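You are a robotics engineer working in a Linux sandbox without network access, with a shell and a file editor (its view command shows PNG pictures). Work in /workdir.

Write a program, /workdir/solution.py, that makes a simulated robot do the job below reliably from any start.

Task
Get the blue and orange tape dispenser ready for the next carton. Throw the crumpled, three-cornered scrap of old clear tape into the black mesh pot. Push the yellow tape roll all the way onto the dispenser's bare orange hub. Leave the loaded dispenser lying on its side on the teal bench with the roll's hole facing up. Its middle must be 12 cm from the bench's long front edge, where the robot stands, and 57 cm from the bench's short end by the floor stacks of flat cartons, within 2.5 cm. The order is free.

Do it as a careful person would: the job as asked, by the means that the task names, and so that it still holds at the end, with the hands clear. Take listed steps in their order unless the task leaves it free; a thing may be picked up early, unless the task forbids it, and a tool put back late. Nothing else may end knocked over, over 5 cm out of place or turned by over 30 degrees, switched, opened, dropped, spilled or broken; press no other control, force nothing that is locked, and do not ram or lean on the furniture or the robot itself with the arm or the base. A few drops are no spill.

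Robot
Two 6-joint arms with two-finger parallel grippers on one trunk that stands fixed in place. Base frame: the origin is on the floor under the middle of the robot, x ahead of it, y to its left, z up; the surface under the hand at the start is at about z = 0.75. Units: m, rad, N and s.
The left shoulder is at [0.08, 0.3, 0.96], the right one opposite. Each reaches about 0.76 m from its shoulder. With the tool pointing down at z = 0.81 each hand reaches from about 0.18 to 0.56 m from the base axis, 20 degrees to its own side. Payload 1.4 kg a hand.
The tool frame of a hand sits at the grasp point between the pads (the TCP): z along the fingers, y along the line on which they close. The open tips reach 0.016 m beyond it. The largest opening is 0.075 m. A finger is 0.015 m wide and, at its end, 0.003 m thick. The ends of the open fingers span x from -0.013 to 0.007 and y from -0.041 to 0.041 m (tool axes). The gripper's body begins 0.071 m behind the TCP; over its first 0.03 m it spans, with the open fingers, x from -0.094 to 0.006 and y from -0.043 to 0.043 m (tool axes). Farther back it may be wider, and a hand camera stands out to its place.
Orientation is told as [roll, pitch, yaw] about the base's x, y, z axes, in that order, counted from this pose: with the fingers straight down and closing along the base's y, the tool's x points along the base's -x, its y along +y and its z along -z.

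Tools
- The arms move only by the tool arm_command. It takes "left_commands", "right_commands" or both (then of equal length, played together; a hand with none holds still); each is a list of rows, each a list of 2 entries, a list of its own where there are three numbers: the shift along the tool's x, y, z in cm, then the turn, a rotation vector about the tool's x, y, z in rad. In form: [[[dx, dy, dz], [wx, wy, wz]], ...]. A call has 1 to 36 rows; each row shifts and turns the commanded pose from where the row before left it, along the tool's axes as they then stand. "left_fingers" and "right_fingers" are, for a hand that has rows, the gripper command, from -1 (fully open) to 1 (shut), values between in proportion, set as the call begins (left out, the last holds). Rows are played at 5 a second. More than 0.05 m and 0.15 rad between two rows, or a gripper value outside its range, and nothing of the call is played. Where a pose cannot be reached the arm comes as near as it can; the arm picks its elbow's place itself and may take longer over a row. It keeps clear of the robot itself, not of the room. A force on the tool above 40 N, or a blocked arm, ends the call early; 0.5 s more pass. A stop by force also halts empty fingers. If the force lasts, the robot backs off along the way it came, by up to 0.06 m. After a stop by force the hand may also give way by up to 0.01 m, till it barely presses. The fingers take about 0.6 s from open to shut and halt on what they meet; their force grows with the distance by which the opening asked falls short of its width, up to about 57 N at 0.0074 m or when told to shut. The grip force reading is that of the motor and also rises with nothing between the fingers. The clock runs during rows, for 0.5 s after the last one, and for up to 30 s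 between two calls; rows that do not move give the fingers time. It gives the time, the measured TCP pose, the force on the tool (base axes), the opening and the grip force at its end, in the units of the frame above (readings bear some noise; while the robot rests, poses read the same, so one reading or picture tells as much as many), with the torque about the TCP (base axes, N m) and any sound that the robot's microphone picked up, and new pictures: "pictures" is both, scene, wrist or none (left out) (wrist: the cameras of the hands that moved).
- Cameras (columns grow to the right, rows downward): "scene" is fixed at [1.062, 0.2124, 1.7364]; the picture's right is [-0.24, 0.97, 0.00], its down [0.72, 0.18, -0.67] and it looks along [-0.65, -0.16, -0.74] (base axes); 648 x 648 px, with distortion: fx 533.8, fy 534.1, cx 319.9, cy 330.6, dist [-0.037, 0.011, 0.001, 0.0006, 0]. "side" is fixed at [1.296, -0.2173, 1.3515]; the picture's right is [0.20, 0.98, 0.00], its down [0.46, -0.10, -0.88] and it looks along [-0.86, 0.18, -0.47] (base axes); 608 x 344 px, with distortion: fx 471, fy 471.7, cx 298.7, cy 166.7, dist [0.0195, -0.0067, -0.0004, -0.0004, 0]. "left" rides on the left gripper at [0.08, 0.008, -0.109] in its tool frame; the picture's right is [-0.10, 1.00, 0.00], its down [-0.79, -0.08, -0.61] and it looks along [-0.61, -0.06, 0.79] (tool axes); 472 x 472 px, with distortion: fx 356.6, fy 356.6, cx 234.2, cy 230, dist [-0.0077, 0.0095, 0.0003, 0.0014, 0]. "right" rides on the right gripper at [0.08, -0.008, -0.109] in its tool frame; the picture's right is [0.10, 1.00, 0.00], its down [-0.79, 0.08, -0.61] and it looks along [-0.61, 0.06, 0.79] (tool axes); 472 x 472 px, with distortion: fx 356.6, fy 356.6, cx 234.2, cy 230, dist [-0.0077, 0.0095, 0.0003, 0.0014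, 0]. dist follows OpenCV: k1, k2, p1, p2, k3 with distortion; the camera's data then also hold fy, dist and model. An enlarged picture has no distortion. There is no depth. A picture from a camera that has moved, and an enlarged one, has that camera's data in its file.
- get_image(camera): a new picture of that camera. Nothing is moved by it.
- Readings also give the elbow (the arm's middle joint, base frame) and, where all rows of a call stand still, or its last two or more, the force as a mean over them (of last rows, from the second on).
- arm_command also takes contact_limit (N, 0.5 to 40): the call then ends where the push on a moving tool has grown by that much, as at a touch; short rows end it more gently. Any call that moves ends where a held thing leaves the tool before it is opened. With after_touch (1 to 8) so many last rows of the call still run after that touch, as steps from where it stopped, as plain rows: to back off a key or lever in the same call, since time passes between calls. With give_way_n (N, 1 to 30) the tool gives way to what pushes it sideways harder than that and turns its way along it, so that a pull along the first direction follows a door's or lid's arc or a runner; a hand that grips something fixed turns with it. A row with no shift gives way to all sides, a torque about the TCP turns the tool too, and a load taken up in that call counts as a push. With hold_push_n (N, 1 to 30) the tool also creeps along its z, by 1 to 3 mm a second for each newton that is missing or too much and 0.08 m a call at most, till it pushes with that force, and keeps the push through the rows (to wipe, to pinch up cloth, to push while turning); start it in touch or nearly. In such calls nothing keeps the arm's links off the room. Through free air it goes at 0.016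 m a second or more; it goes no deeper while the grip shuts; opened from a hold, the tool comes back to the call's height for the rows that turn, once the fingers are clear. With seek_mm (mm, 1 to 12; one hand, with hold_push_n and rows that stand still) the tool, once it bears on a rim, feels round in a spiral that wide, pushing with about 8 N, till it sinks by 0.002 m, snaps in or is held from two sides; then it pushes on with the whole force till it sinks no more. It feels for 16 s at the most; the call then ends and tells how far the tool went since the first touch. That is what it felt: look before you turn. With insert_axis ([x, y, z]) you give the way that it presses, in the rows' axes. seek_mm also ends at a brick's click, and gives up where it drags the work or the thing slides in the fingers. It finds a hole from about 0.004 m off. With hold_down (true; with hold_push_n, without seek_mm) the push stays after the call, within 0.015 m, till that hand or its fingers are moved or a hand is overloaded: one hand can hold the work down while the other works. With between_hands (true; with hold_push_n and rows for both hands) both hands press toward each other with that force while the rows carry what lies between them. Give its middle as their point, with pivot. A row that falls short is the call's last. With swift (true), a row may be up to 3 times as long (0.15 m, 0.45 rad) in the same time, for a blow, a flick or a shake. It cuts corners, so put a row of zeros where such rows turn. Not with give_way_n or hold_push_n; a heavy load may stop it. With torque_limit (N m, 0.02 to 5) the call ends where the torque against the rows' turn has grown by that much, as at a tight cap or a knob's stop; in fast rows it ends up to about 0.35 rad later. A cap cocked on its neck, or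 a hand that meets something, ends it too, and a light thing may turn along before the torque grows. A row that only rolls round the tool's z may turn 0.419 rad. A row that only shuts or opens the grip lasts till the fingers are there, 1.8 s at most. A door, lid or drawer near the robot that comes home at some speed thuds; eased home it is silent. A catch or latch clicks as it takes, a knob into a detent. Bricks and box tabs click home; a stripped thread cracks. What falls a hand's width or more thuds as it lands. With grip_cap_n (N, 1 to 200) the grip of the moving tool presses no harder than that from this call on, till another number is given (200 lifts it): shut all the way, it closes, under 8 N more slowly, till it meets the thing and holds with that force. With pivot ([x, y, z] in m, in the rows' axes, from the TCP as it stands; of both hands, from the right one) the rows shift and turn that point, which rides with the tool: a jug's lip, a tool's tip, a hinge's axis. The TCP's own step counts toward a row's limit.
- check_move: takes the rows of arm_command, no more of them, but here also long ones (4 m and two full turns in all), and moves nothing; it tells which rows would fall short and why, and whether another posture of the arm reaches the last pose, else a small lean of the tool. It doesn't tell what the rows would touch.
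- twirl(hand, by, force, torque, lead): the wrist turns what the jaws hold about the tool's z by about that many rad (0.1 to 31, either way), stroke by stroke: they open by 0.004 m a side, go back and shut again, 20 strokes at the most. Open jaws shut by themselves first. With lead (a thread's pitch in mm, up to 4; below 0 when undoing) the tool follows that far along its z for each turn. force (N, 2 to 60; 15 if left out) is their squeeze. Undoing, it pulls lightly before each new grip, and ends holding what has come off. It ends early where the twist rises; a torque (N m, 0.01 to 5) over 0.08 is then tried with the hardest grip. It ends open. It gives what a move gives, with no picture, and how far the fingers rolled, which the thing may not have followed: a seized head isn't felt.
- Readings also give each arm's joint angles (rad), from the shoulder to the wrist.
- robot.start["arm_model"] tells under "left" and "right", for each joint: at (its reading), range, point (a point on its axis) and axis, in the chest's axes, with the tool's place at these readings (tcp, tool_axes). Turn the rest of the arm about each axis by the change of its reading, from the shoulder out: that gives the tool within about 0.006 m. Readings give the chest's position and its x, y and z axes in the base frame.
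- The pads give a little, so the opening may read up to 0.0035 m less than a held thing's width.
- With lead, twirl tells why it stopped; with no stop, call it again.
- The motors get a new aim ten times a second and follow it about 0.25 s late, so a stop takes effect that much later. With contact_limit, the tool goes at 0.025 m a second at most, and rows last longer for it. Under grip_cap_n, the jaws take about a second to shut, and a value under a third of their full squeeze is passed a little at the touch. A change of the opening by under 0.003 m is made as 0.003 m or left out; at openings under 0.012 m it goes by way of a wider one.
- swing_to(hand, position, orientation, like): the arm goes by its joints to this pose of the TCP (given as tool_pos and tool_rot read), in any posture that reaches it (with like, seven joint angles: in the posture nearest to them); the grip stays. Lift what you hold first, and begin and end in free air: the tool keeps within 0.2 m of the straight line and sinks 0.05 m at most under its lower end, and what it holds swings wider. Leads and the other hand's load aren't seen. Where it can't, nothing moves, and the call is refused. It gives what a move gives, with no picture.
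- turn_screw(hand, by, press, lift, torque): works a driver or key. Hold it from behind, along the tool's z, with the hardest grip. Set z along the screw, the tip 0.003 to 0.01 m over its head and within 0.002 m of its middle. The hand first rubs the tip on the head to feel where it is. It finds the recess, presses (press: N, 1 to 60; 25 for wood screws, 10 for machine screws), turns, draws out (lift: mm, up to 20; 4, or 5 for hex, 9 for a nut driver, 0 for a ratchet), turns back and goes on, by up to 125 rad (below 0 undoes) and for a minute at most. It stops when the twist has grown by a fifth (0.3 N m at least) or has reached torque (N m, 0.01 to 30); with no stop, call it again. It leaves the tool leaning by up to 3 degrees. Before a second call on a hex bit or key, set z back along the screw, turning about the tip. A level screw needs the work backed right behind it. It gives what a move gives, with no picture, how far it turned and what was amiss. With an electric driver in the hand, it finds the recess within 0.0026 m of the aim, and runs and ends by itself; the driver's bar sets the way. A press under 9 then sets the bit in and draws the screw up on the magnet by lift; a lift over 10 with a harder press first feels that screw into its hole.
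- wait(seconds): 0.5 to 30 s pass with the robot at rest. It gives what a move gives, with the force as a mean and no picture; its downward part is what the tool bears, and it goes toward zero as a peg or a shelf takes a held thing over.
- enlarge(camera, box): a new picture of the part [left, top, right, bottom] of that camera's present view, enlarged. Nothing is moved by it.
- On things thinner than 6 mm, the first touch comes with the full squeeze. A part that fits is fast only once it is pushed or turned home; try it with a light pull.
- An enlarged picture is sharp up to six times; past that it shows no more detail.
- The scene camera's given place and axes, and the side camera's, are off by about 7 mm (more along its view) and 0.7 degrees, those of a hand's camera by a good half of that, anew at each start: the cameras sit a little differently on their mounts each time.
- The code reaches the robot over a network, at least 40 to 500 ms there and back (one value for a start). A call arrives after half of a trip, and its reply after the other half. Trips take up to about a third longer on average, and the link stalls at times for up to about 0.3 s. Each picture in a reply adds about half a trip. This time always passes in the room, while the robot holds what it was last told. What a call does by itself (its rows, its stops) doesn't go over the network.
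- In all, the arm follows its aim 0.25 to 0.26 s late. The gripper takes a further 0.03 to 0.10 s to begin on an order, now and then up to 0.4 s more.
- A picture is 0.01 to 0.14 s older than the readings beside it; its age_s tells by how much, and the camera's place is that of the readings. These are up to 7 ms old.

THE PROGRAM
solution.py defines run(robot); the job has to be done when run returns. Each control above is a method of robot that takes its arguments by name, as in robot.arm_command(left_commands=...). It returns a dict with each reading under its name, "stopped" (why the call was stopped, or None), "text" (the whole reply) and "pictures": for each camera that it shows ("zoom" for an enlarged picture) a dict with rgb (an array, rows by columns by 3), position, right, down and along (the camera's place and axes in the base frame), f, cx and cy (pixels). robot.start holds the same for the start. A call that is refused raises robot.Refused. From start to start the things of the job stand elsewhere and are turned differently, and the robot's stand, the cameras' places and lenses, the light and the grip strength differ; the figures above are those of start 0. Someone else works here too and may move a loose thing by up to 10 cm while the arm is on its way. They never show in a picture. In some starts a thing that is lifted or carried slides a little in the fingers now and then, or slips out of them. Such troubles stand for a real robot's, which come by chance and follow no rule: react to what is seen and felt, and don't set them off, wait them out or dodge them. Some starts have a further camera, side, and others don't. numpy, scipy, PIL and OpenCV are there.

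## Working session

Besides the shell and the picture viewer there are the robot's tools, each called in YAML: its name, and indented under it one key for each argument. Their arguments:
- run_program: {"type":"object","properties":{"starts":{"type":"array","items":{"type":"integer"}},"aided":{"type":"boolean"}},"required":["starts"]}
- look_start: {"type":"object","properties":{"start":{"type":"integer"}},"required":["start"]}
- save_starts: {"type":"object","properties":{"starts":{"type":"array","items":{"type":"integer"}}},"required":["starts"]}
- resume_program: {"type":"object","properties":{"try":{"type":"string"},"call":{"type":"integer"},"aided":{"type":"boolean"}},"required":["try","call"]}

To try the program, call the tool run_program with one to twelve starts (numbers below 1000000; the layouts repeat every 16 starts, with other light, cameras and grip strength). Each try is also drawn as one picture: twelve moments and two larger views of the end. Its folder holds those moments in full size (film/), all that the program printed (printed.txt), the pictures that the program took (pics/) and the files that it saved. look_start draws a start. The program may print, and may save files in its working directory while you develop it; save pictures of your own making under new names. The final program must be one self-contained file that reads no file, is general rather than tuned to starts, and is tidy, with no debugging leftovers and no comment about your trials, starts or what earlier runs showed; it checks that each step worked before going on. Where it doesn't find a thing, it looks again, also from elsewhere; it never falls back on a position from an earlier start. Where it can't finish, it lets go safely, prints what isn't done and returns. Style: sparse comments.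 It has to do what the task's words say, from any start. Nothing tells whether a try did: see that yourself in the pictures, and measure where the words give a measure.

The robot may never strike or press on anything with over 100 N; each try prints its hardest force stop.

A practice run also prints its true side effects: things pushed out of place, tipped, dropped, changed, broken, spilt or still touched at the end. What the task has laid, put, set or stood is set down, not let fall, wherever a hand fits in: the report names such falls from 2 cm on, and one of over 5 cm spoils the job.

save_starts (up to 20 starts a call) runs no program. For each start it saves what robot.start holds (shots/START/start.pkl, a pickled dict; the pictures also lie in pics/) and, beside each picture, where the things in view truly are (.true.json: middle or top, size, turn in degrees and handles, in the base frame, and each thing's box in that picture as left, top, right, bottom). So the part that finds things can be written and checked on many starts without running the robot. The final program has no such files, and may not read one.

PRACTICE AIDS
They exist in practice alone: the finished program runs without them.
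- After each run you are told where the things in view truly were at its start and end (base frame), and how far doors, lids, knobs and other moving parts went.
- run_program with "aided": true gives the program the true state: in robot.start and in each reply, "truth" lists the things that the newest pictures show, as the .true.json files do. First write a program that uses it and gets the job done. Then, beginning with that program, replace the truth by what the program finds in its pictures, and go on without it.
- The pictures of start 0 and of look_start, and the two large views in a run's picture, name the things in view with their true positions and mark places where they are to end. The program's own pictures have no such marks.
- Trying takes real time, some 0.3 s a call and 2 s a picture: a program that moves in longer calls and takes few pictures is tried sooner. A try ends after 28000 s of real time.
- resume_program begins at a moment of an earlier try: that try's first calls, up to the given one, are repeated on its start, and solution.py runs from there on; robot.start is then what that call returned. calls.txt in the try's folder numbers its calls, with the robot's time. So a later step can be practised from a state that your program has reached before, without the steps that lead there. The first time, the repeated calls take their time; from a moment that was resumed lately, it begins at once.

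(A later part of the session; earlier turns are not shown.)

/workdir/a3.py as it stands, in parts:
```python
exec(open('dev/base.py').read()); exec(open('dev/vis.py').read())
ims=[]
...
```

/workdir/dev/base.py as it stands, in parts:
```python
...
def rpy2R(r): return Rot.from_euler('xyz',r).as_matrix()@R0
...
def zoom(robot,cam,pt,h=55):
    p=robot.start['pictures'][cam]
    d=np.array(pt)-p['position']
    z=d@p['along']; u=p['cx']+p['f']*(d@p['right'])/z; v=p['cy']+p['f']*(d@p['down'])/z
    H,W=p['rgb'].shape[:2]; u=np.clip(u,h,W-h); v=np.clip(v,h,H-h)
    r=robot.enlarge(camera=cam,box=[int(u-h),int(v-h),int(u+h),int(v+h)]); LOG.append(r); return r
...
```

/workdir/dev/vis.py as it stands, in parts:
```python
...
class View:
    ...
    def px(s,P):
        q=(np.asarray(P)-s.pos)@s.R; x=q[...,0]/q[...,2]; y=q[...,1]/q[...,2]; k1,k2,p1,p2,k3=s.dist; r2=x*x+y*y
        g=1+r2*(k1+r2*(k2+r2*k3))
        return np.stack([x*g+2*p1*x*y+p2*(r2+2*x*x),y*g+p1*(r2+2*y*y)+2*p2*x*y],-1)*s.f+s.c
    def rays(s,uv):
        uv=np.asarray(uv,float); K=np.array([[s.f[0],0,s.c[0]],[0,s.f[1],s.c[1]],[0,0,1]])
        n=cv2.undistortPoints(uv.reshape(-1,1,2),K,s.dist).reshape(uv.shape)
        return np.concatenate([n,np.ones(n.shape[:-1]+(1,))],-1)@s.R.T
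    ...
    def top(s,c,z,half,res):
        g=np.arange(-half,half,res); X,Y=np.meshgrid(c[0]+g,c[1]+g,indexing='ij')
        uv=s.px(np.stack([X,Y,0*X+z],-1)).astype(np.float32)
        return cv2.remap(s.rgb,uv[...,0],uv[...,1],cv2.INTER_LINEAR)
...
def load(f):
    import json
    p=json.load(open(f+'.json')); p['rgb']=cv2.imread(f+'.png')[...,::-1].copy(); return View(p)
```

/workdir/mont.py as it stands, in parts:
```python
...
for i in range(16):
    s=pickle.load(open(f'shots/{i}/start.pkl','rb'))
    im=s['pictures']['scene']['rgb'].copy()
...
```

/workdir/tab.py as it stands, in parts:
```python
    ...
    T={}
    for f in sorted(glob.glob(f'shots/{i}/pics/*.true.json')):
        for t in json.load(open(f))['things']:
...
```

```bash
cd /workdir; cat > a4.py <<'E'
exec(open('dev/base.py').read()); exec(open('dev/vis.py').read())
import json,glob
def tr(i):
    T={}
    for f in glob.glob(f'shots/{i}/pics/*.true.json'):
        for t in json.load(open(f))['things']:
            if 'centre' in t or 'mat' in t['name']: T[t['name']]=t
    return T
ims=[];tips=[]
for i in range(96):
    s=pickle.load(open(f'shots/{i}/start.pkl','rb')); T=tr(i)
    m=np.array(T['teal bench mat']['top']); corner=m+[-.18,-.64,0]
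    out=''
    for c in ('scene','side'):
        if c in s['pictures']:
            v=View(s['pictures'][c]); uv=v.px(corner+np.linspace(0,.35,15)[:,None]*[1,0,0]); out+=f" {c} {((uv>0)&(uv<[v.w,v.h])).all(1).mean():.1f} {v.pos.round(2)}"
    if i<48 or 'side' not in s['pictures']: print(i,m[:2],T['crumpled tape scrap']['centre'][:2],out)
    if i>=16 and i<64:
        v=View(s['pictures']['scene']); im=v.top([.45,-.1],.75,.6,.002)[150:450,:500]; cv2.putText(im,str(i),(5,20),0,.7,(255,255,0),2); ims.append(cv2.resize(im,None,fx=.66,fy=.66,interpolation=cv2.INTER_AREA))
    if i<24:
        for c in('left','right'): tips.append(s['pictures'][c]['rgb'][150:250,110:370])
cv2.imwrite('v/a.png',np.vstack([np.hstack(ims[i:i+6]) for i in range(0,48,6)])[...,::-1])
cv2.imwrite('v/b.png',np.vstack([np.hstack(tips[i:i+6]) for i in range(0,48,6)])[...,::-1])
E
python3 a4.py
```

```text
0 [0.43 0.07] [0.361, -0.091]  scene 1.0 [1.06 0.21 1.74] side 1.0 [ 1.3  -0.22  1.35]
1 [0.43 0.07] [0.384, -0.057]  scene 0.0 [ 1.03 -0.21  1.73] side 1.0 [1.2  0.56 1.36]
2 [0.43 0.07] [0.327, -0.034]  scene 1.0 [0.75 0.55 1.82] side 1.0 [1.35 0.19 1.26]
3 [0.48 0.12] [0.406, -0.015]  scene 1.0 [1.64 0.21 1.62] side 1.0 [1.9  0.82 1.7 ]
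4 [0.43 0.12] [0.306, 0.021]  scene 1.0 [ 1.14 -0.74  1.75] side 0.9 [ 1.33 -0.09  1.25]
5 [0.38 0.12] [0.243, -0.209]  scene 1.0 [1.2  0.09 2.04] side 1.0 [1.26 0.46 1.25]
6 [0.43 0.02] [0.368, -0.251]  scene 1.0 [1.04 0.28 1.72] side 1.0 [1.21 1.05 1.4 ]
7 [0.43 0.02] [0.368, -0.253]  scene 1.0 [0.63 0.63 1.78] side 1.0 [1.22 0.53 1.31]
8 [0.43 0.12] [0.289, -0.009]  scene 1.0 [1.23 0.24 1.52] side 1.0 [1.1  0.83 1.14]
9 [0.43 0.12] [0.38, -0.093]  scene 1.0 [1.29 0.22 1.46] side 1.0 [1.45 0.92 1.35]
10 [0.43 0.07] [0.359, -0.073]  scene 0.0 [ 1.05 -0.37  1.63] side 1.0 [1.37 0.19 1.24]
11 [0.48 0.07] [0.439, -0.148]  scene 1.0 [ 0.87 -0.36  1.81] side 1.0 [1.37 0.42 1.22]
12 [0.38 0.07] [0.321, -0.084]  scene 1.0 [ 0.97 -0.02  1.79] side 1.0 [1.24 0.44 1.31]
13 [0.38 0.02] [0.277, -0.072]  scene 1.0 [1.16 0.04 1.58] side 1.0 [1.42 0.68 1.49]
14 [0.43 0.12] [0.363, -0.192]  scene 1.0 [ 1.13 -0.37  2.03] side 1.0 [1.26 0.52 1.32]
15 [0.38 0.12] [0.339, -0.092]  scene 0.4 [ 1.02 -0.45  1.5 ] side 1.0 [1.29 0.33 1.29]
16 [0.43 0.07] [0.361, -0.091]  scene 1.0 [1.02 0.   1.78] side 1.0 [1.29 0.44 1.29]
17 [0.43 0.07] [0.384, -0.057]  scene 1.0 [1.05 0.14 1.75] side 1.0 [ 1.97 -0.61  1.41]
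18 [0.43 0.07] [0.327, -0.034]  scene 1.0 [1.1  0.1  1.71] side 1.0 [ 1.06 -0.59  1.39]
19 [0.48 0.12] [0.406, -0.015]  scene 1.0 [0.84 0.6  1.8 ] side 1.0 [1.37 0.46 1.2 ]
20 [0.43 0.12] [0.306, 0.021]  scene 1.0 [1.56 0.31 1.64] side 1.0 [ 1.17 -0.45  1.3 ]
21 [0.38 0.12] [0.243, -0.209]  scene 1.0 [1.17 0.39 1.5 ] side 1.0 [2.   0.02 1.54]
22 [0.43 0.02] [0.368, -0.251]  scene 1.0 [1.22 0.33 1.48] side 1.0 [0.94 0.88 1.14]
23 [0.43 0.02] [0.368, -0.253]  scene 1.0 [1.11 0.3  1.65] side 1.0 [1.66 0.35 1.36]
24 [0.43 0.12] [0.289, -0.009]  scene 1.0 [1.25 0.07 1.49] side 1.0 [1.63 0.62 1.19]
25 [0.43 0.12] [0.38, -0.093]  scene 1.0 [1.18 0.48 1.52] side 0.9 [ 0.92 -0.69  1.33]
26 [0.43 0.07] [0.359, -0.073]  scene 1.0 [1.17 0.18 1.63] side 1.0 [ 1.22 -0.42  1.33]
27 [0.48 0.07] [0.439, -0.148]  scene 1.0 [1.06 0.61 1.59] side 0.9 [ 1.44 -0.05  1.18]
28 [0.38 0.07] [0.321, -0.084]  scene 1.0 [ 1.06 -0.02  1.71] side 1.0 [1.59 0.24 1.53]
29 [0.38 0.02] [0.277, -0.072]  scene 0.9 [ 0.86 -0.53  1.68] side 1.0 [1.29 0.09 1.33]
30 [0.43 0.12] [0.363, -0.192]  scene 1.0 [ 1.13 -0.06  1.66] side 1.0 [1.24 0.51 1.38]
31 [0.38 0.12] [0.339, -0.092]  scene 0.0 [ 1.13 -0.29  1.48] side 1.0 [1.16 0.59 1.38]
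32 [0.43 0.07] [0.361, -0.091]  scene 1.0 [1.4  0.73 1.63] side 1.0 [1.33 0.09 1.37]
33 [0.43 0.07] [0.384, -0.057]  scene 1.0 [1.09 1.06 2.28] side 1.0 [1.31 0.32 1.35]
34 [0.43 0.07] [0.327, -0.034]  scene 1.0 [1.22 0.24 2.05] side 1.0 [1.69 0.24 1.33]
35 [0.48 0.12] [0.406, -0.015]  scene 1.0 [1.31 0.35 1.46] side 1.0 [ 1.35 -0.25  1.25]
36 [0.43 0.12] [0.306, 0.021]  scene 1.0 [1.   0.19 1.79] side 1.0 [1.62 0.1  1.54]
37 [0.38 0.12] [0.243, -0.209]  scene 1.0 [1.07 0.35 1.64] side 1.0 [1.86 0.84 1.49]
38 [0.43 0.02] [0.368, -0.251]  scene 0.9 [ 1.09 -0.11  1.72] side 1.0 [1.2  0.57 1.27]
39 [0.43 0.02] [0.368, -0.253]  scene 1.0 [1.18 0.31 1.56] side 1.0 [1.85 0.84 1.56]
40 [0.43 0.12] [0.289, -0.009]  scene 1.0 [0.96 0.05 1.82] side 1.0 [ 1.24 -0.27  1.35]
41 [0.43 0.12] [0.38, -0.093]  scene 1.0 [-0.07 -0.34  1.8 ] side 1.0 [1.36 0.27 1.26]
42 [0.43 0.07] [0.359, -0.073]  scene 1.0 [ 1.13 -0.07  1.67] side 1.0 [1.12 0.67 1.38]
43 [0.48 0.07] [0.439, -0.148]  scene 0.0 [ 1.17 -0.36  1.55] side 1.0 [1.72 0.37 1.37]
44 [0.38 0.07] [0.321, -0.084]  scene 1.0 [1.38 0.23 1.86] side 1.0 [ 1.22 -0.29  1.38]
45 [0.38 0.02] [0.277, -0.072]  scene 0.0 [ 1.09 -0.46  1.47] side 1.0 [1.27 0.13 1.36]
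46 [0.43 0.12] [0.363, -0.192]  scene 1.0 [1.27 0.25 1.48] side 1.0 [0.92 0.92 1.35]
47 [0.38 0.12] [0.339, -0.092]  scene 1.0 [ 0.7  -0.5   1.73] side 1.0 [ 1.24 -0.26  1.27]
```

View /workdir/v/a.png

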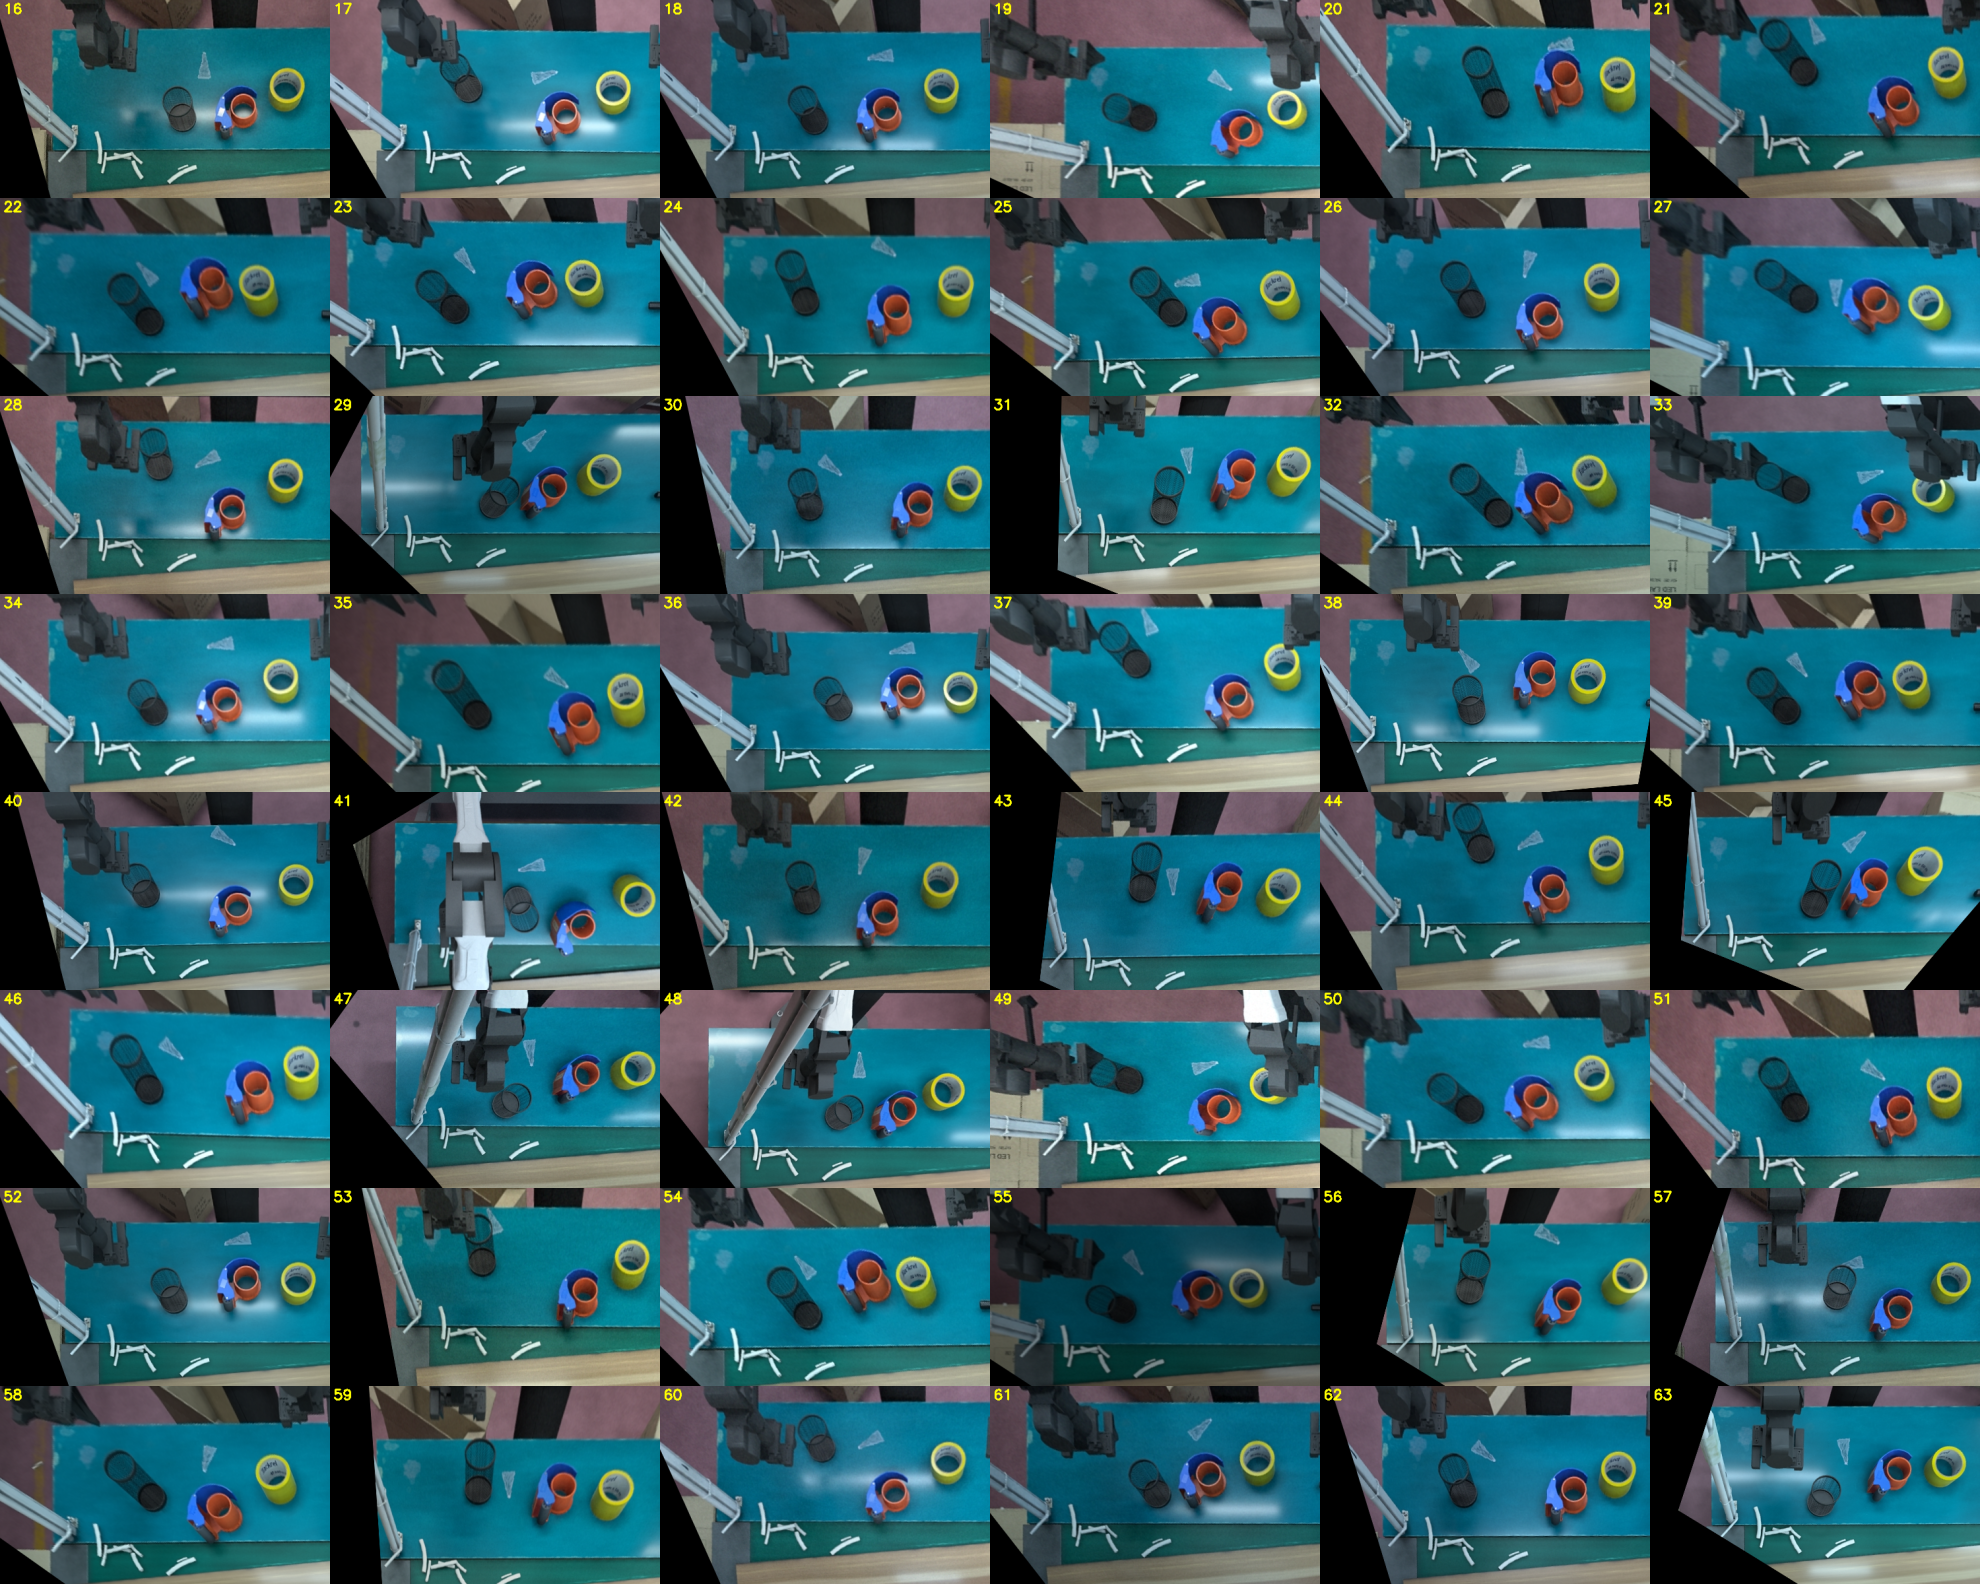

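View /workdir/v/b.png

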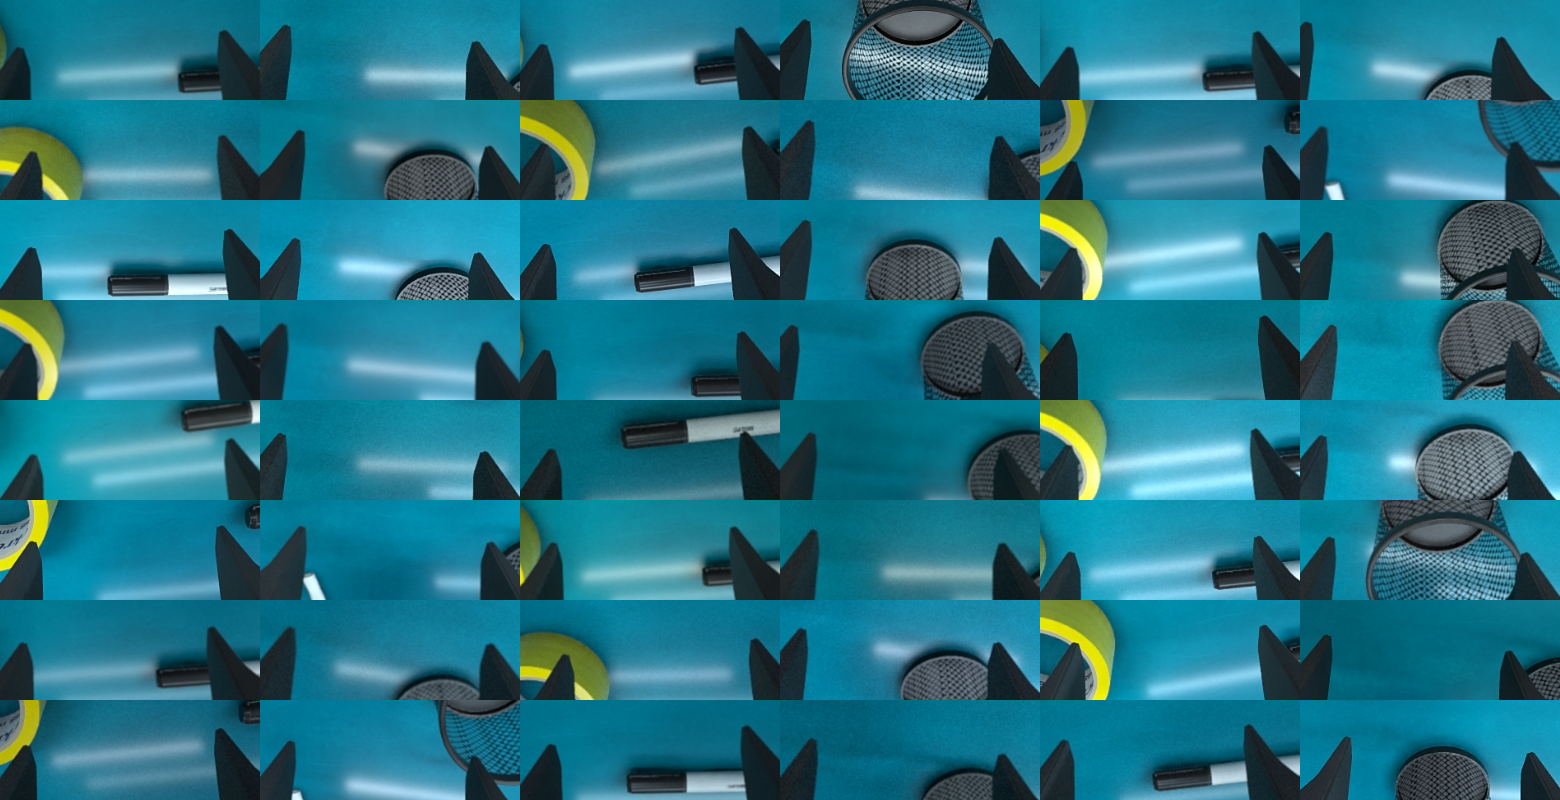

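```bash
cd /workdir; cat > a5.py <<'E'
exec(open('dev/base.py').read()); exec(open('dev/vis.py').read())
def tips(v,green,nom):
    out=[]
    for u,w in nom.round().astype(int):
        g=cv2.GaussianBlur(green[w-40:w+50,u-40:u+40].astype(np.float32),(0,0),.8)
        m=g<(np.percentile(g,5)+np.percentile(g[:25],50))/2
        lab,_=ndi.label(m); ids=[i for i in np.unique(lab[-1]) if i]
        if not ids: return None
        m=lab==max(ids,key=lambda i:(lab==i).sum()); top=np.argmax(m.any(1))
        if top==0 or m[top+6].sum()>16 or m[min(89,top+15)].sum()>26: return None
        out.append([u-40+np.nonzero(m[top:top+3])[1].mean(),w-40+top])
    return np.array(out)
for side in('left','right'):
    U=[]
    for i in range(96):
        s=pickle.load(open(f'shots/{i}/start.pkl','rb')); v=View(s['pictures'][side])
        p=np.array(s[side+'_tool_pos']); R=rpy2R(s[side+'_tool_rot'])
        nom=v.px(p+np.array([[0.003,-.039,.016],[0.003,.039,.016]])@R.T)
        t=tips(v,v.rgb[...,1],nom)
        if t is None: continue
        cam=R.T@(v.pos-p); d=v.rays(t)@R
        U.append(np.r_[(cam+d*((.016-cam[2])/d[:,2])[:,None])[:,:2].ravel(),cam,s[side+'_opening'],v.f[0]/1000])
    U=np.array(U)*1000; print(side,len(U),np.median(U,0),U.mean(0),U.std(0)); print('span',np.percentile(U[:,3]-U[:,1],[0,5,50,95,100]),np.percentile(U[:,2]-U[:,0],[0,5,50,95,100]))
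E
python3 a5.py
```

```text
left 72 [   5.9127  -38.7924    6.3455   39.5877   80.4194    8.4594 -108.6834   75.      356.6   ] [   6.5993  -40.2789    5.9149   39.6705   80.4038    8.4546 -108.602    74.9917  356.6   ] [3.5689 4.7527 2.7137 2.7542 0.5606 0.1938 0.6569 0.064  0.    ]
span [70.3918 74.8837 78.6861 93.2043 97.0676] [-12.2519  -5.205   -0.0844   0.8629   1.441 ]
right 62 [   5.8777  -38.6146    7.1194   39.7632   80.064    -7.4196 -108.7609   75.      356.6   ] [   5.6972  -38.8594    7.5086   40.0934   80.04     -7.4288 -108.7225   74.9919  356.6   ] [2.6911 3.747  3.827  6.3475 0.2669 0.1851 0.2826 0.0679 0.    ]
span [63.5011 67.0454 78.4435 86.2538 95.1913] [-0.886  -0.6997  0.2515  8.2173  9.7853]
```

```bash
cd /workdir; cat > dev/core.py <<'E'
"""Bins the tape scrap, sets the dispenser on its place and pushes the new roll onto the hub."""
import numpy as np
import cv2
from scipy import ndimage as ndi, optimize
from scipy.spatial.transform import Rotation
import pickle  #DBG
np.set_printoptions(precision=4, suppress=True, linewidth=170)  #DBG
LOG = []  #DBG

UP = np.array([0.0, 0.0, 1.0])
DOWNWARD = np.diag([-1.0, 1.0, -1.0])
BENCH = 0.75
TIP = 0.016
STILL = [[0, 0, 0], [0, 0, 0]]


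def norm(v):
    return float(np.linalg.norm(v))


def unit(v):
    return np.asarray(v, float) / np.linalg.norm(v)


def turn(w):
    return cv2.Rodrigues(np.asarray(w, float))[0]


def rotvec(R):
    return Rotation.from_matrix(R).as_rotvec()


def swing(a, b):
    """Least rotation that takes direction a to direction b."""
    w = np.cross(a, b)
    return turn(w * np.arctan2(norm(w), a @ b) / max(norm(w), 1e-12))


def slant(a, b=UP):
    return float(np.degrees(np.arccos(np.clip(a @ b, -1, 1))))


def heading(a):
    return np.array([np.cos(a), np.sin(a), 0.0])


def wrap(a):
    return (a + np.pi) % (2 * np.pi) - np.pi


def tool_axes(yaw, lean=0.0):
    """Fingers down, leaning by `lean` toward the heading `yaw`, with the camera behind them."""
    return turn(yaw * UP) @ turn([0, -lean, 0]) @ DOWNWARD


class View:
    """A picture with its camera."""

    def __init__(self, pic):
        self.rgb = np.asarray(pic['rgb'])
        self.h, self.w = self.rgb.shape[:2]
        self.pos = np.array(pic['position'], float)
        self.R = Rotation.from_matrix(np.array([pic['right'], pic['down'], pic['along']]).T).as_matrix()
        self.f = np.array([pic['f'], pic.get('fy', pic['f'])], float)
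        self.c = np.array([pic['cx'], pic['cy']], float)
        self.dist = np.array(pic.get('dist', np.zeros(5)), float)
        self.channels = {}

    def correct(self, R, about, shift=0.0):
        self.pos = about + R @ (self.pos - about) + shift
        self.R = R @ self.R
        return self

    def pixel(self, P):
        q = (np.asarray(P) - self.pos) @ self.R
        depth = np.maximum(q[..., 2], 1e-3)
        x, y = q[..., 0] / depth, q[..., 1] / depth
        k1, k2, p1, p2, k3 = self.dist
        r2 = np.minimum(x * x + y * y, 1.5)
        g = 1 + r2 * (k1 + r2 * (k2 + r2 * k3))
        return np.stack([x * g + 2 * p1 * x * y + p2 * (r2 + 2 * x * x),
                         y * g + p1 * (r2 + 2 * y * y) + 2 * p2 * x * y], -1) * self.f + self.c

    def inside(self, uv, margin=3):
        return ((uv >= margin) & (uv <= np.array([self.w, self.h]) - 1 - margin)).all(-1)

    def rays(self, uv):
        K = np.array([[self.f[0], 0, self.c[0]], [0, self.f[1], self.c[1]], [0, 0, 1]])
        n = cv2.undistortPoints(np.asarray(uv, float).reshape(-1, 1, 2), K, self.dist).reshape(-1, 2)
        return np.c_[n, np.ones(len(n))] @ self.R.T

    def grain(self, P):
        """Metres per pixel at P."""
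        return norm(P - self.pos) / self.f[0]

    def channel(self, name):
        if name not in self.channels:
            mix = {'red': (1, 0, 0), 'green': (0, 1, 0), 'yellow': (.5, .5, -1), 'light': (.5, .5, 0)}[name]
            self.channels[name] = self.rgb.astype(np.float32) @ np.float32(mix)
        return self.channels[name]

    def plan(self, corner, size, res, z):
        """The picture laid onto the level plane z (rows along x, columns along y), and where it is valid."""
        X, Y = np.meshgrid(corner[0] + np.arange(0, size[0], res), corner[1] + np.arange(0, size[1], res), indexing='ij')
        uv = self.pixel(np.stack([X, Y, np.full_like(X, z)], -1)).astype(np.float32)
        fine = res / self.grain(np.array([X.mean(), Y.mean(), z]))
        rgb = cv2.GaussianBlur(self.rgb, (0, 0), 0.4 * fine) if fine > 1.5 else self.rgb
        im = cv2.remap(rgb, uv[..., 0], uv[..., 1], cv2.INTER_LINEAR, borderMode=cv2.BORDER_REPLICATE)
        return im.astype(np.float32), self.inside(uv, 1)


# Circles of a round thing: radius, height over its top, channel, +1 if brighter inside, which arc shows.
ROLL = ((0.0495, 0, 'light', 1, 'all'), (0.0409, 0, 'yellow', -1, 'all'),
        (0.0495, -0.048, 'yellow', 1, 'near'), (0.038, -0.048, 'red', -1, 'far'))
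HUB = ((0.036, 0, 'red', 1, 'all'), (0.0324, 0, 'red', -1, 'all'),
       (0.031, -0.0428, 'red', -1, 'far'), (0.0426, -0.0433, 'red', 1, 'near'))
ROLL_HEIGHT, HUB_HEIGHT = 0.048, 0.0438


def circle(c, n, r, h, a):
    u = unit(np.cross(np.cross(n, [0.8, 0.6, 0]), n))
    return c + h * n + r * (np.cos(a)[:, None] * u + np.sin(a)[:, None] * np.cross(n, u))


def ring_edges(view, model, c, n, reach, hidden=None):
    """Edge points within `reach` pixels of the model's circles."""
    a = np.linspace(0, 2 * np.pi, 120, endpoint=False)
    s = np.arange(-reach - 1.5, reach + 1.51, 0.5)
    found = []
    for r, h, channel, sign, arc in model:
        P = circle(c, n, r, h, a)
        out, ray, uv = (P - c - h * n) / r, view.pos - P, view.pixel(P)
        ok = view.inside(uv)
        if arc == 'near':
            ok &= (ray * out).sum(1) > 0.05 * np.linalg.norm(ray, axis=1)
        if arc == 'far':
            ok &= np.linalg.norm(P - ray * (h / (ray @ n))[:, None] - c, axis=1) < r - 0.002
        if hidden is not None:
            ok &= ~hidden(P)
        if not ok.any():
            continue
        t = view.pixel(circle(c, n, r, h, a + 0.01)) - uv
        t /= np.linalg.norm(t, axis=1)[:, None] + 1e-9
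        m = t[:, ::-1] * [1, -1]
        m *= np.sign((m * (view.pixel(P + 0.001 * out) - uv)).sum(1))[:, None]
        uv, t, m = uv[ok], t[ok], m[ok]
        q = uv[:, None, None] + s[:, None, None] * m[:, None, None] + np.arange(-1, 2)[:, None] * t[:, None, None]
        profile = ndi.map_coordinates(view.channel(channel), [q[..., 1], q[..., 0]], order=1, mode='nearest').mean(2)
        g = -2 * sign * ndi.gaussian_filter1d(profile, 1.5, axis=1, order=1, mode='nearest')
        peak = (g[:, 1:-1] >= g[:, :-2]) & (g[:, 1:-1] >= g[:, 2:])
        merit = peak * np.sqrt(np.maximum(g[:, 1:-1], 0)) * np.exp(-0.5 * (s[1:-1] / reach) ** 2)
        i, j = merit.argmax(1) + 1, np.arange(len(uv))
        g0, g1, g2 = g[j, i - 1], g[j, i], g[j, i + 1]
        off = s[i] + 0.5 * np.clip(0.5 * (g0 - g2) / np.minimum(g0 - 2 * g1 + g2, -1e-6), -1, 1)
        found.append((r, h, a[ok], uv + off[:, None] * m, m, np.clip((g1 - 2) / 8, 0, 1) * (merit.max(1) > 0)))
    return found


class Ring:
    """Middle of the top (c) and axis (n) of a round thing, fitted to the edges in a view."""

    def __init__(self, view, model, c, n=UP, slack=0.005, upright=False, hidden=None):
        self.c, self.n, self.seen, self.share = np.array(c, float), unit(n), 0.0, 0.0
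        first = float(np.clip(slack / view.grain(self.c), 2, 24))

        def misses(edges, c, n):
            return np.concatenate([((view.pixel(circle(c, n, r, h, a)) - uv) * m).sum(1) for r, h, a, uv, m, _ in edges])

        for step, reach in enumerate(np.r_[first, np.geomspace(first, 2, 5), 2]):
            edges = ring_edges(view, model, self.c, self.n, reach, hidden)
            if not edges:
                return
            weight = np.concatenate([e[-1] for e in edges])
            tilts = np.array([unit(np.cross(self.n, d)) for d in ([1, 0.01, 0.01], [0.01, 1, 0.01])])
            tilts *= 0 if upright or step == 0 else 1
            x = optimize.least_squares(
                lambda x: np.r_[weight * misses(edges, self.c + x[:3], unit(self.n + x[3:] @ tilts)), 20 * x[:3], x[3:]],
                np.zeros(5), loss='cauchy', f_scale=reach / 5, x_scale=[0.001] * 3 + [0.02] * 2, max_nfev=12).x
            self.c, self.n = self.c + x[:3], unit(self.n + x[3:] @ tilts)
        good = (np.abs(misses(edges, self.c, self.n)) < 0.8) & (weight > 0.25)
        on_top = np.concatenate([np.full(len(e[2]), e[1] == 0) for e in edges])
        self.seen = (good & on_top).sum() / (120 * sum(h == 0 for _, h, *_ in model))
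        self.share = good.mean()
        self.edges = edges  #DBG


def ring_places(view, model, z, around, half, scales=(0.88, 0.92, 0.96, 1, 1.04, 1.08, 1.12)):
    """Likeliest place of a level yellow or orange rim near height z, with its contrast."""
    res, corner = 0.001, np.asarray(around)[:2] - half
    im, valid = view.plan(corner, (2 * half, 2 * half), res, z)
    r, g, b = np.moveaxis(im, -1, 0)
    if model is ROLL:
        tint = np.clip(np.minimum(r, g) - b, 0, None) * (g > 0.7 * r)
    else:
        tint = r * np.clip((r - np.maximum(g, b)) / (r + 20) / 0.3, 0, 1)
    best = (-1.0, None)
    for scale in scales:
        outer, inner = model[0][0] * scale / res, model[1][0] * scale / res
        m = int(outer + 8)
        d = np.hypot(*np.mgrid[-m:m + 1, -m:m + 1])
        rim = (d > inner) & (d < outer)
        flanks = (d > outer + 1) & (d < outer + 4) | (d < inner - 1) & (d > inner - 4)
        kernel = np.float32(rim / rim.sum() - 0.8 * flanks / flanks.sum())
        score = cv2.filter2D(np.float32(tint * valid), -1, kernel, borderType=cv2.BORDER_CONSTANT)
        i = np.unravel_index(score.argmax(), score.shape)
        if score[i] > best[0]:
            best = (float(score[i]), view.pos + (np.r_[corner + np.array(i) * res, z] - view.pos) / scale)
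    return best


class Arm:
    """One arm: kinematics, moves that allow for joint friction, and its camera."""
    JOINTS = [0, 1, 3, 4, 5, 6]
    PLAY = np.array([3.0, 11.0, 7.0, 5.5, 4.0, 4.0]) * 1e-3

    def __init__(self, robot, side):
        self.robot, self.side = robot, side
        model, chest = robot.start['arm_model'][side], np.array(robot.start['chest position'])
        self.q0, self.limits = np.array(model['at'])[self.JOINTS], np.array(model['range'])[self.JOINTS]
        self.limits[2, 0] = max(self.limits[2, 0], 0.5)
        self.points = np.array(model['point'])[self.JOINTS] + chest
        self.axes = np.array([unit(a) for a in np.array(model['axis'])[self.JOINTS]])
        self.p0, self.R0 = np.array(model['tcp']) + chest, Rotation.from_matrix(np.array(model['tool_axes']).T).as_matrix()
        self.level = np.eye(3)      # takes the orientation as read to the true one
        self.mount = np.zeros(3)    # the camera's shift on its mount
        self.lag = np.zeros(6)      # by how much the joints trail their command
        self.q = self.q0
        self.read(robot.start)

    def forward(self, q):
        R, t, axes, points = np.eye(3), np.zeros(3), [], []
        for axis, point, angle in zip(self.axes, self.points, q - self.q0):
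            axes.append(R @ axis)
            points.append(R @ point + t)
            step = turn(axis * angle)
            t, R = t + R @ (point - step @ point), R @ step
        p = R @ self.p0 + t
        return p, R @ self.R0, np.vstack([np.cross(axes, p - np.array(points)).T, np.transpose(axes)])

    def solve(self, p, R, q=None, margin=0.03):
        """Joint angles for a pose, or None."""
        q, R = self.q if q is None else q, self.level.T @ R
        for _ in range(25):
            at, axes, J = self.forward(q)
            miss = np.r_[p - at, rotvec(R @ axes.T)]
            if np.abs(miss).max() < 2e-5:
                return q if ((q > self.limits[:, 0] + margin) & (q < self.limits[:, 1] - margin)).all() else None
            d = np.linalg.solve(J.T @ J + 1e-5 * np.eye(6), J.T @ miss)
            q = np.clip(q + d * min(1, 0.6 / np.abs(d).max()), self.limits[:, 0] - 0.2, self.limits[:, 1] + 0.2)
        return None

    def read(self, reply):
        self.reply = reply
        self.p = np.array(reply[self.side + '_tool_pos'])
        self.R_read = Rotation.from_euler('xyz', reply[self.side + '_tool_rot']).as_matrix() @ DOWNWARD
        self.opening = reply[self.side + '_opening']
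        self.force = np.array(reply[self.side + '_ft_force'])
        q = np.array(reply[self.side + '_joint angles'])[self.JOINTS]
        exact = self.solve(self.p, self.R, q, -1)
        self.q = q if exact is None else exact

    @property
    def R(self):
        return self.level @ self.R_read

    def call(self, rows, opening=None, **options):
        if opening is not None:
            options[self.side + '_fingers'] = float(np.clip(1 - opening / 0.0375, -1, 1))
        reply = self.robot.arm_command(**{self.side + '_commands': rows}, **options)
        self.read(reply)
        LOG.append(reply)  #DBG
        return reply['stopped']

    def grip(self, opening, rows=4, **options):
        stopped = self.call([STILL] * rows, opening, **options)
        print('   grip', self.side, self.reply['time'], opening, '->', self.opening, self.reply[self.side + '_gripper_force'], self.p, self.force, stopped)  #DBG
        return stopped

    def trace(self, poses, speed):
        """Joint angles, a row apart, along straight lines through the poses."""
        path, p0, R0 = [self.q], self.p, self.R
        for p, R in poses:
            w = rotvec(R0.T @ R)
            n = int(np.ceil(max(norm(p - p0) / (0.2 * speed), norm(w) / min(0.12, speed), 1e-6)))
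            steps = np.r_[0.45, np.ones(n - 1), 0.45] if n > 1 else np.ones(1)
            shares = np.cumsum(steps) / steps.sum()
            end = self.solve(p, R, path[-1])
            if end is None:
                raise Unreachable(f'the {self.side} hand cannot reach {np.round(p, 3)}')
            leg = [path[-1]]
            for s in shares:
                q = self.solve(p0 + s * (p - p0), R0 @ turn(s * w), leg[-1], 0.0)
                if q is None or np.abs(q - leg[-1]).max() > 0.5:
                    leg = [path[-1] + s * (end - path[-1]) for s in np.r_[0, shares]]
                    break
                leg.append(q)
            path += leg[1:]
            p0, R0 = p, R
        return path

    def move(self, *poses, speed=0.17, opening=None, **options):
        """Goes through the poses (position, axes); gives the reason if it was stopped."""
        path = self.trace(poses, speed)
        lag, rows = self.lag, []
        p0, R0, _ = self.forward(path[0] + lag)
        for before, q in zip(path, path[1:]):
            lag = np.clip(lag + 5 * (q - before), -self.PLAY, self.PLAY)
            p, R, _ = self.forward(q + lag)
            w = rotvec(R0.T @ R)
            n = int(max(norm(p - p0) / 0.048, norm(w) / 0.145)) + 1
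            for k in range(n):
                rows.append([(100 * (R0 @ turn(w * k / n)).T @ (p - p0) / n).tolist(), (w / n).tolist()])
            p0, R0 = p, R
        pictures, stopped = options.pop('pictures', 'none'), None
        while rows and not stopped:
            now, rows = rows[:36], rows[36:]
            stopped = self.call(now, opening, pictures='none' if rows else pictures, **options)
        self.lag = np.zeros(6) if stopped else np.clip(lag + path[-1] - self.q, -1.2 * self.PLAY, 1.2 * self.PLAY)
        print('   move', self.side, self.reply['time'], self.p, 'miss', (1000 * (self.p - poses[-1][0])).round(1), np.degrees(rotvec(self.R @ poses[-1][1].T)).round(1), 'dq', (1000 * (path[-1] - self.q)).round(0), 'f', self.force, 'op', self.opening, stopped or '')  #DBG
        return stopped

    def view(self, fresh=False):
        pic = None if fresh else (self.reply.get('pictures') or {}).get(self.side)
        if pic is None:
            pic = self.robot.get_image(camera=self.side)['pictures'][self.side]
        return View(pic).correct(self.level, self.p, self.R @ self.mount)

    def true_up(self, view, ring):
        """Takes the axis of a ring that lies on the bench as the true vertical."""
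        fix = swing(ring.n, UP)
        self.level = fix @ self.level
        view.correct(fix, self.p)
        ring.c, ring.n = self.p + fix @ (ring.c - self.p), UP


class Unreachable(Exception):
    pass
E
cat > dev/dbg.py <<'E'
def truth(r=None):
    T={}
    for x in ([r] if r else LOG):
        for t in x.get('truth') or []:
            if 'centre' in t or 'mat' in t['name']: T[t['name']]=t
    return T
def zoom(robot,cam,pt,half=.09):
    v=View(robot.start['pictures'][cam]); u,w=v.pixel(np.array(pt)); h=half/v.grain(np.array(pt))
    u=np.clip(u,h,v.w-h); w=np.clip(w,h,v.h-h)
    r=robot.enlarge(camera=cam,box=[int(u-h),int(w-h),int(u+h),int(w+h)]); LOG.append(r); return r
def dump(): pickle.dump(LOG,open('log.pkl','wb'))
def draw(v,rings,s=2):
    im=cv2.resize(v.rgb,None,fx=s,fy=s,interpolation=cv2.INTER_CUBIC)
    for model,g in rings:
        for r,h,*_ in model:
            for p in v.pixel(circle(g.c,g.n,r,h,np.arange(90)*2*np.pi/90)): cv2.circle(im,tuple(np.clip((p+.5)*s-.5,-9999,9999).round().astype(int).tolist()),1,(255,255,255),-1)
        for e in getattr(g,'edges',[]):
            for p,w in zip(e[3],e[5]):
                if w>.3: cv2.circle(im,tuple(((p+.5)*s-.5).round().astype(int).tolist()),1,(255,0,255),-1)
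    return im
def load(f):
    import json
    f=f[:-4] if f.endswith('.png') else f
    p=json.load(open(f+'.json')); p['rgb']=cv2.imread(f+'.png')[...,::-1].copy(); return View(p)
def true_start(i):
    import json,glob
    T={}
    for f in glob.glob(f'shots/{i}/pics/*.true.json'):
        for t in json.load(open(f))['things']:
            if 'centre' in t or 'mat' in t['name']: T[t['name']]=t
    return T
def sheet(name,ims,cols,size=None):
    if size: ims=[cv2.resize(np.uint8(i),size,interpolation=cv2.INTER_AREA) for i in ims]
    ims=list(ims)
    while len(ims)%cols: ims.append(np.zeros_like(ims[0]))
    cv2.imwrite(name,np.vstack([np.hstack(ims[i:i+cols]) for i in range(0,len(ims),cols)])[...,::-1])
E
cat > dev/e2.py <<'E'
def see(L,model,c,level=True,half=.16):
    v=L.view(); sc,g=ring_places(v,model,c[2],c,half); g=Ring(v,model,g)
    raw=L.level.T@g.n
    if level: L.true_up(v,g)
    print('see',round(sc),g.c,'rawtilt',np.degrees(raw[:2]),round(g.seen,2),round(g.share,2)); return g
def pinch(L,model,c,rm,R,op,depth):
    for h in (.06,.028):
        L.move((c+rm*R[:,1]+h*UP,R),opening=op,pictures='wrist'); c=see(L,model,c).c
    L.move((c+rm*R[:,1]+(TIP-depth)*UP,R),speed=.05,pictures='wrist')
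    see(L,model,c,False)
    L.grip(0,pictures='wrist')
    return see(L,model,c,False).c
def run(robot):
    LOG.append(robot.start)
    T=truth(); L=Arm(robot,'left')
    roll=np.r_[T['new tape roll']['centre'][:2],.798]; hub=np.r_[T['tape hub']['centre'][:2],.794]
    goal=np.array(T['teal bench mat']['top'])+[-.06-.011,-.07+.025,.044]
    for lean in (0,.15,.3,.45,.6):
        R=tool_axes(0,lean)
        if L.solve(hub+[0,.034,.07],R,margin=.15) is not None: break
    print('lean',lean)
    L.move((L.p+[0,0,.02],L.R),(hub+[-.02,.06,.08],R),pictures='wrist')
    c=pinch(L,HUB,see(L,HUB,hub).c,.034,R,.03,.02)
    L.move((L.p+.012*UP,R),speed=.04,pictures='both'); g=see(L,HUB,c+.012*UP,False); zoom(robot,'side',g.c,.12)
    d=(goal-c)*[1,1,0]
    L.move((L.p+d,R),speed=.06,pictures='both'); g=see(L,HUB,goal+.012*UP,False); print(truth()['tape dispenser'])
    L.move((L.p-(g.c[2]-c[2]+.001)*UP,R),speed=.03,pictures='wrist'); see(L,HUB,goal,False)
    L.grip(.03)
    L.move((L.p+.05*UP,R),speed=.08,pictures='both'); hub=see(L,HUB,goal).c; print(truth()['tape dispenser'],truth()['tape hub'])
    R=tool_axes(0,0)
    L.move((roll+[0,.044,.07],R),pictures='wrist')
    c=pinch(L,ROLL,see(L,ROLL,roll).c,.0435,R,.04,.018)
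    L.move((L.p+.068*UP,R),speed=.08,pictures='both'); g=see(L,ROLL,c+.068*UP,False)
    for h in (.022,.012,.004,.002):
        rc=L.R.T@(g.c-L.p); rn=L.R.T@g.n
        Rn=swing(g.n,UP)@L.R
        L.move((hub+(ROLL_HEIGHT+h)*UP-Rn@rc,Rn),speed=.1,pictures='both')
        v=L.view(); g=Ring(v,ROLL,L.p+L.R@rc,L.R@rn); print('roll',g.c,np.degrees(g.n[:2]),g.seen,g.share)
        def hidden(P):
            ray=v.pos-P; d=[np.linalg.norm(P+ray*(((g.c-k*g.n-P)@g.n)/(ray@g.n))[:,None]-(g.c-k*g.n),axis=1) for k in np.linspace(0,.048,7)]
            return (np.max(d,0)>.037)&(np.min(d,0)<.0505)
        b=Ring(v,HUB[:2],hub,UP,upright=True,hidden=hidden); print('hub',b.c,b.seen,b.share,'off',1000*(g.c-g.n*ROLL_HEIGHT-b.c), truth()['new tape roll']['centre'],truth()['tape hub']['centre'])
        cv2.imwrite(f'ins{h}.png',draw(v,[(ROLL,g),(HUB[:2],b)])[...,::-1]); zoom(robot,'side',g.c)
    for k in range(5):
        L.move((L.p-.008*UP,L.R),speed=.03,pictures='both'); print(truth()['new tape roll'],truth()['tape hub']['centre'],L.reply['text'].split('chest axes')[1][60:])
    zoom(robot,'side',g.c)
    L.grip(.04,pictures='both'); print(truth()['new tape roll'],L.reply['text'].split('chest axes')[1][60:])
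    L.move((L.p+.05*UP,L.R),speed=.08,pictures='both'); zoom(robot,'side',hub); zoom(robot,'scene',hub)
    dump()
E
cat dev/core.py dev/dbg.py dev/e2.py > solution.py
```

```text
(no output)
```

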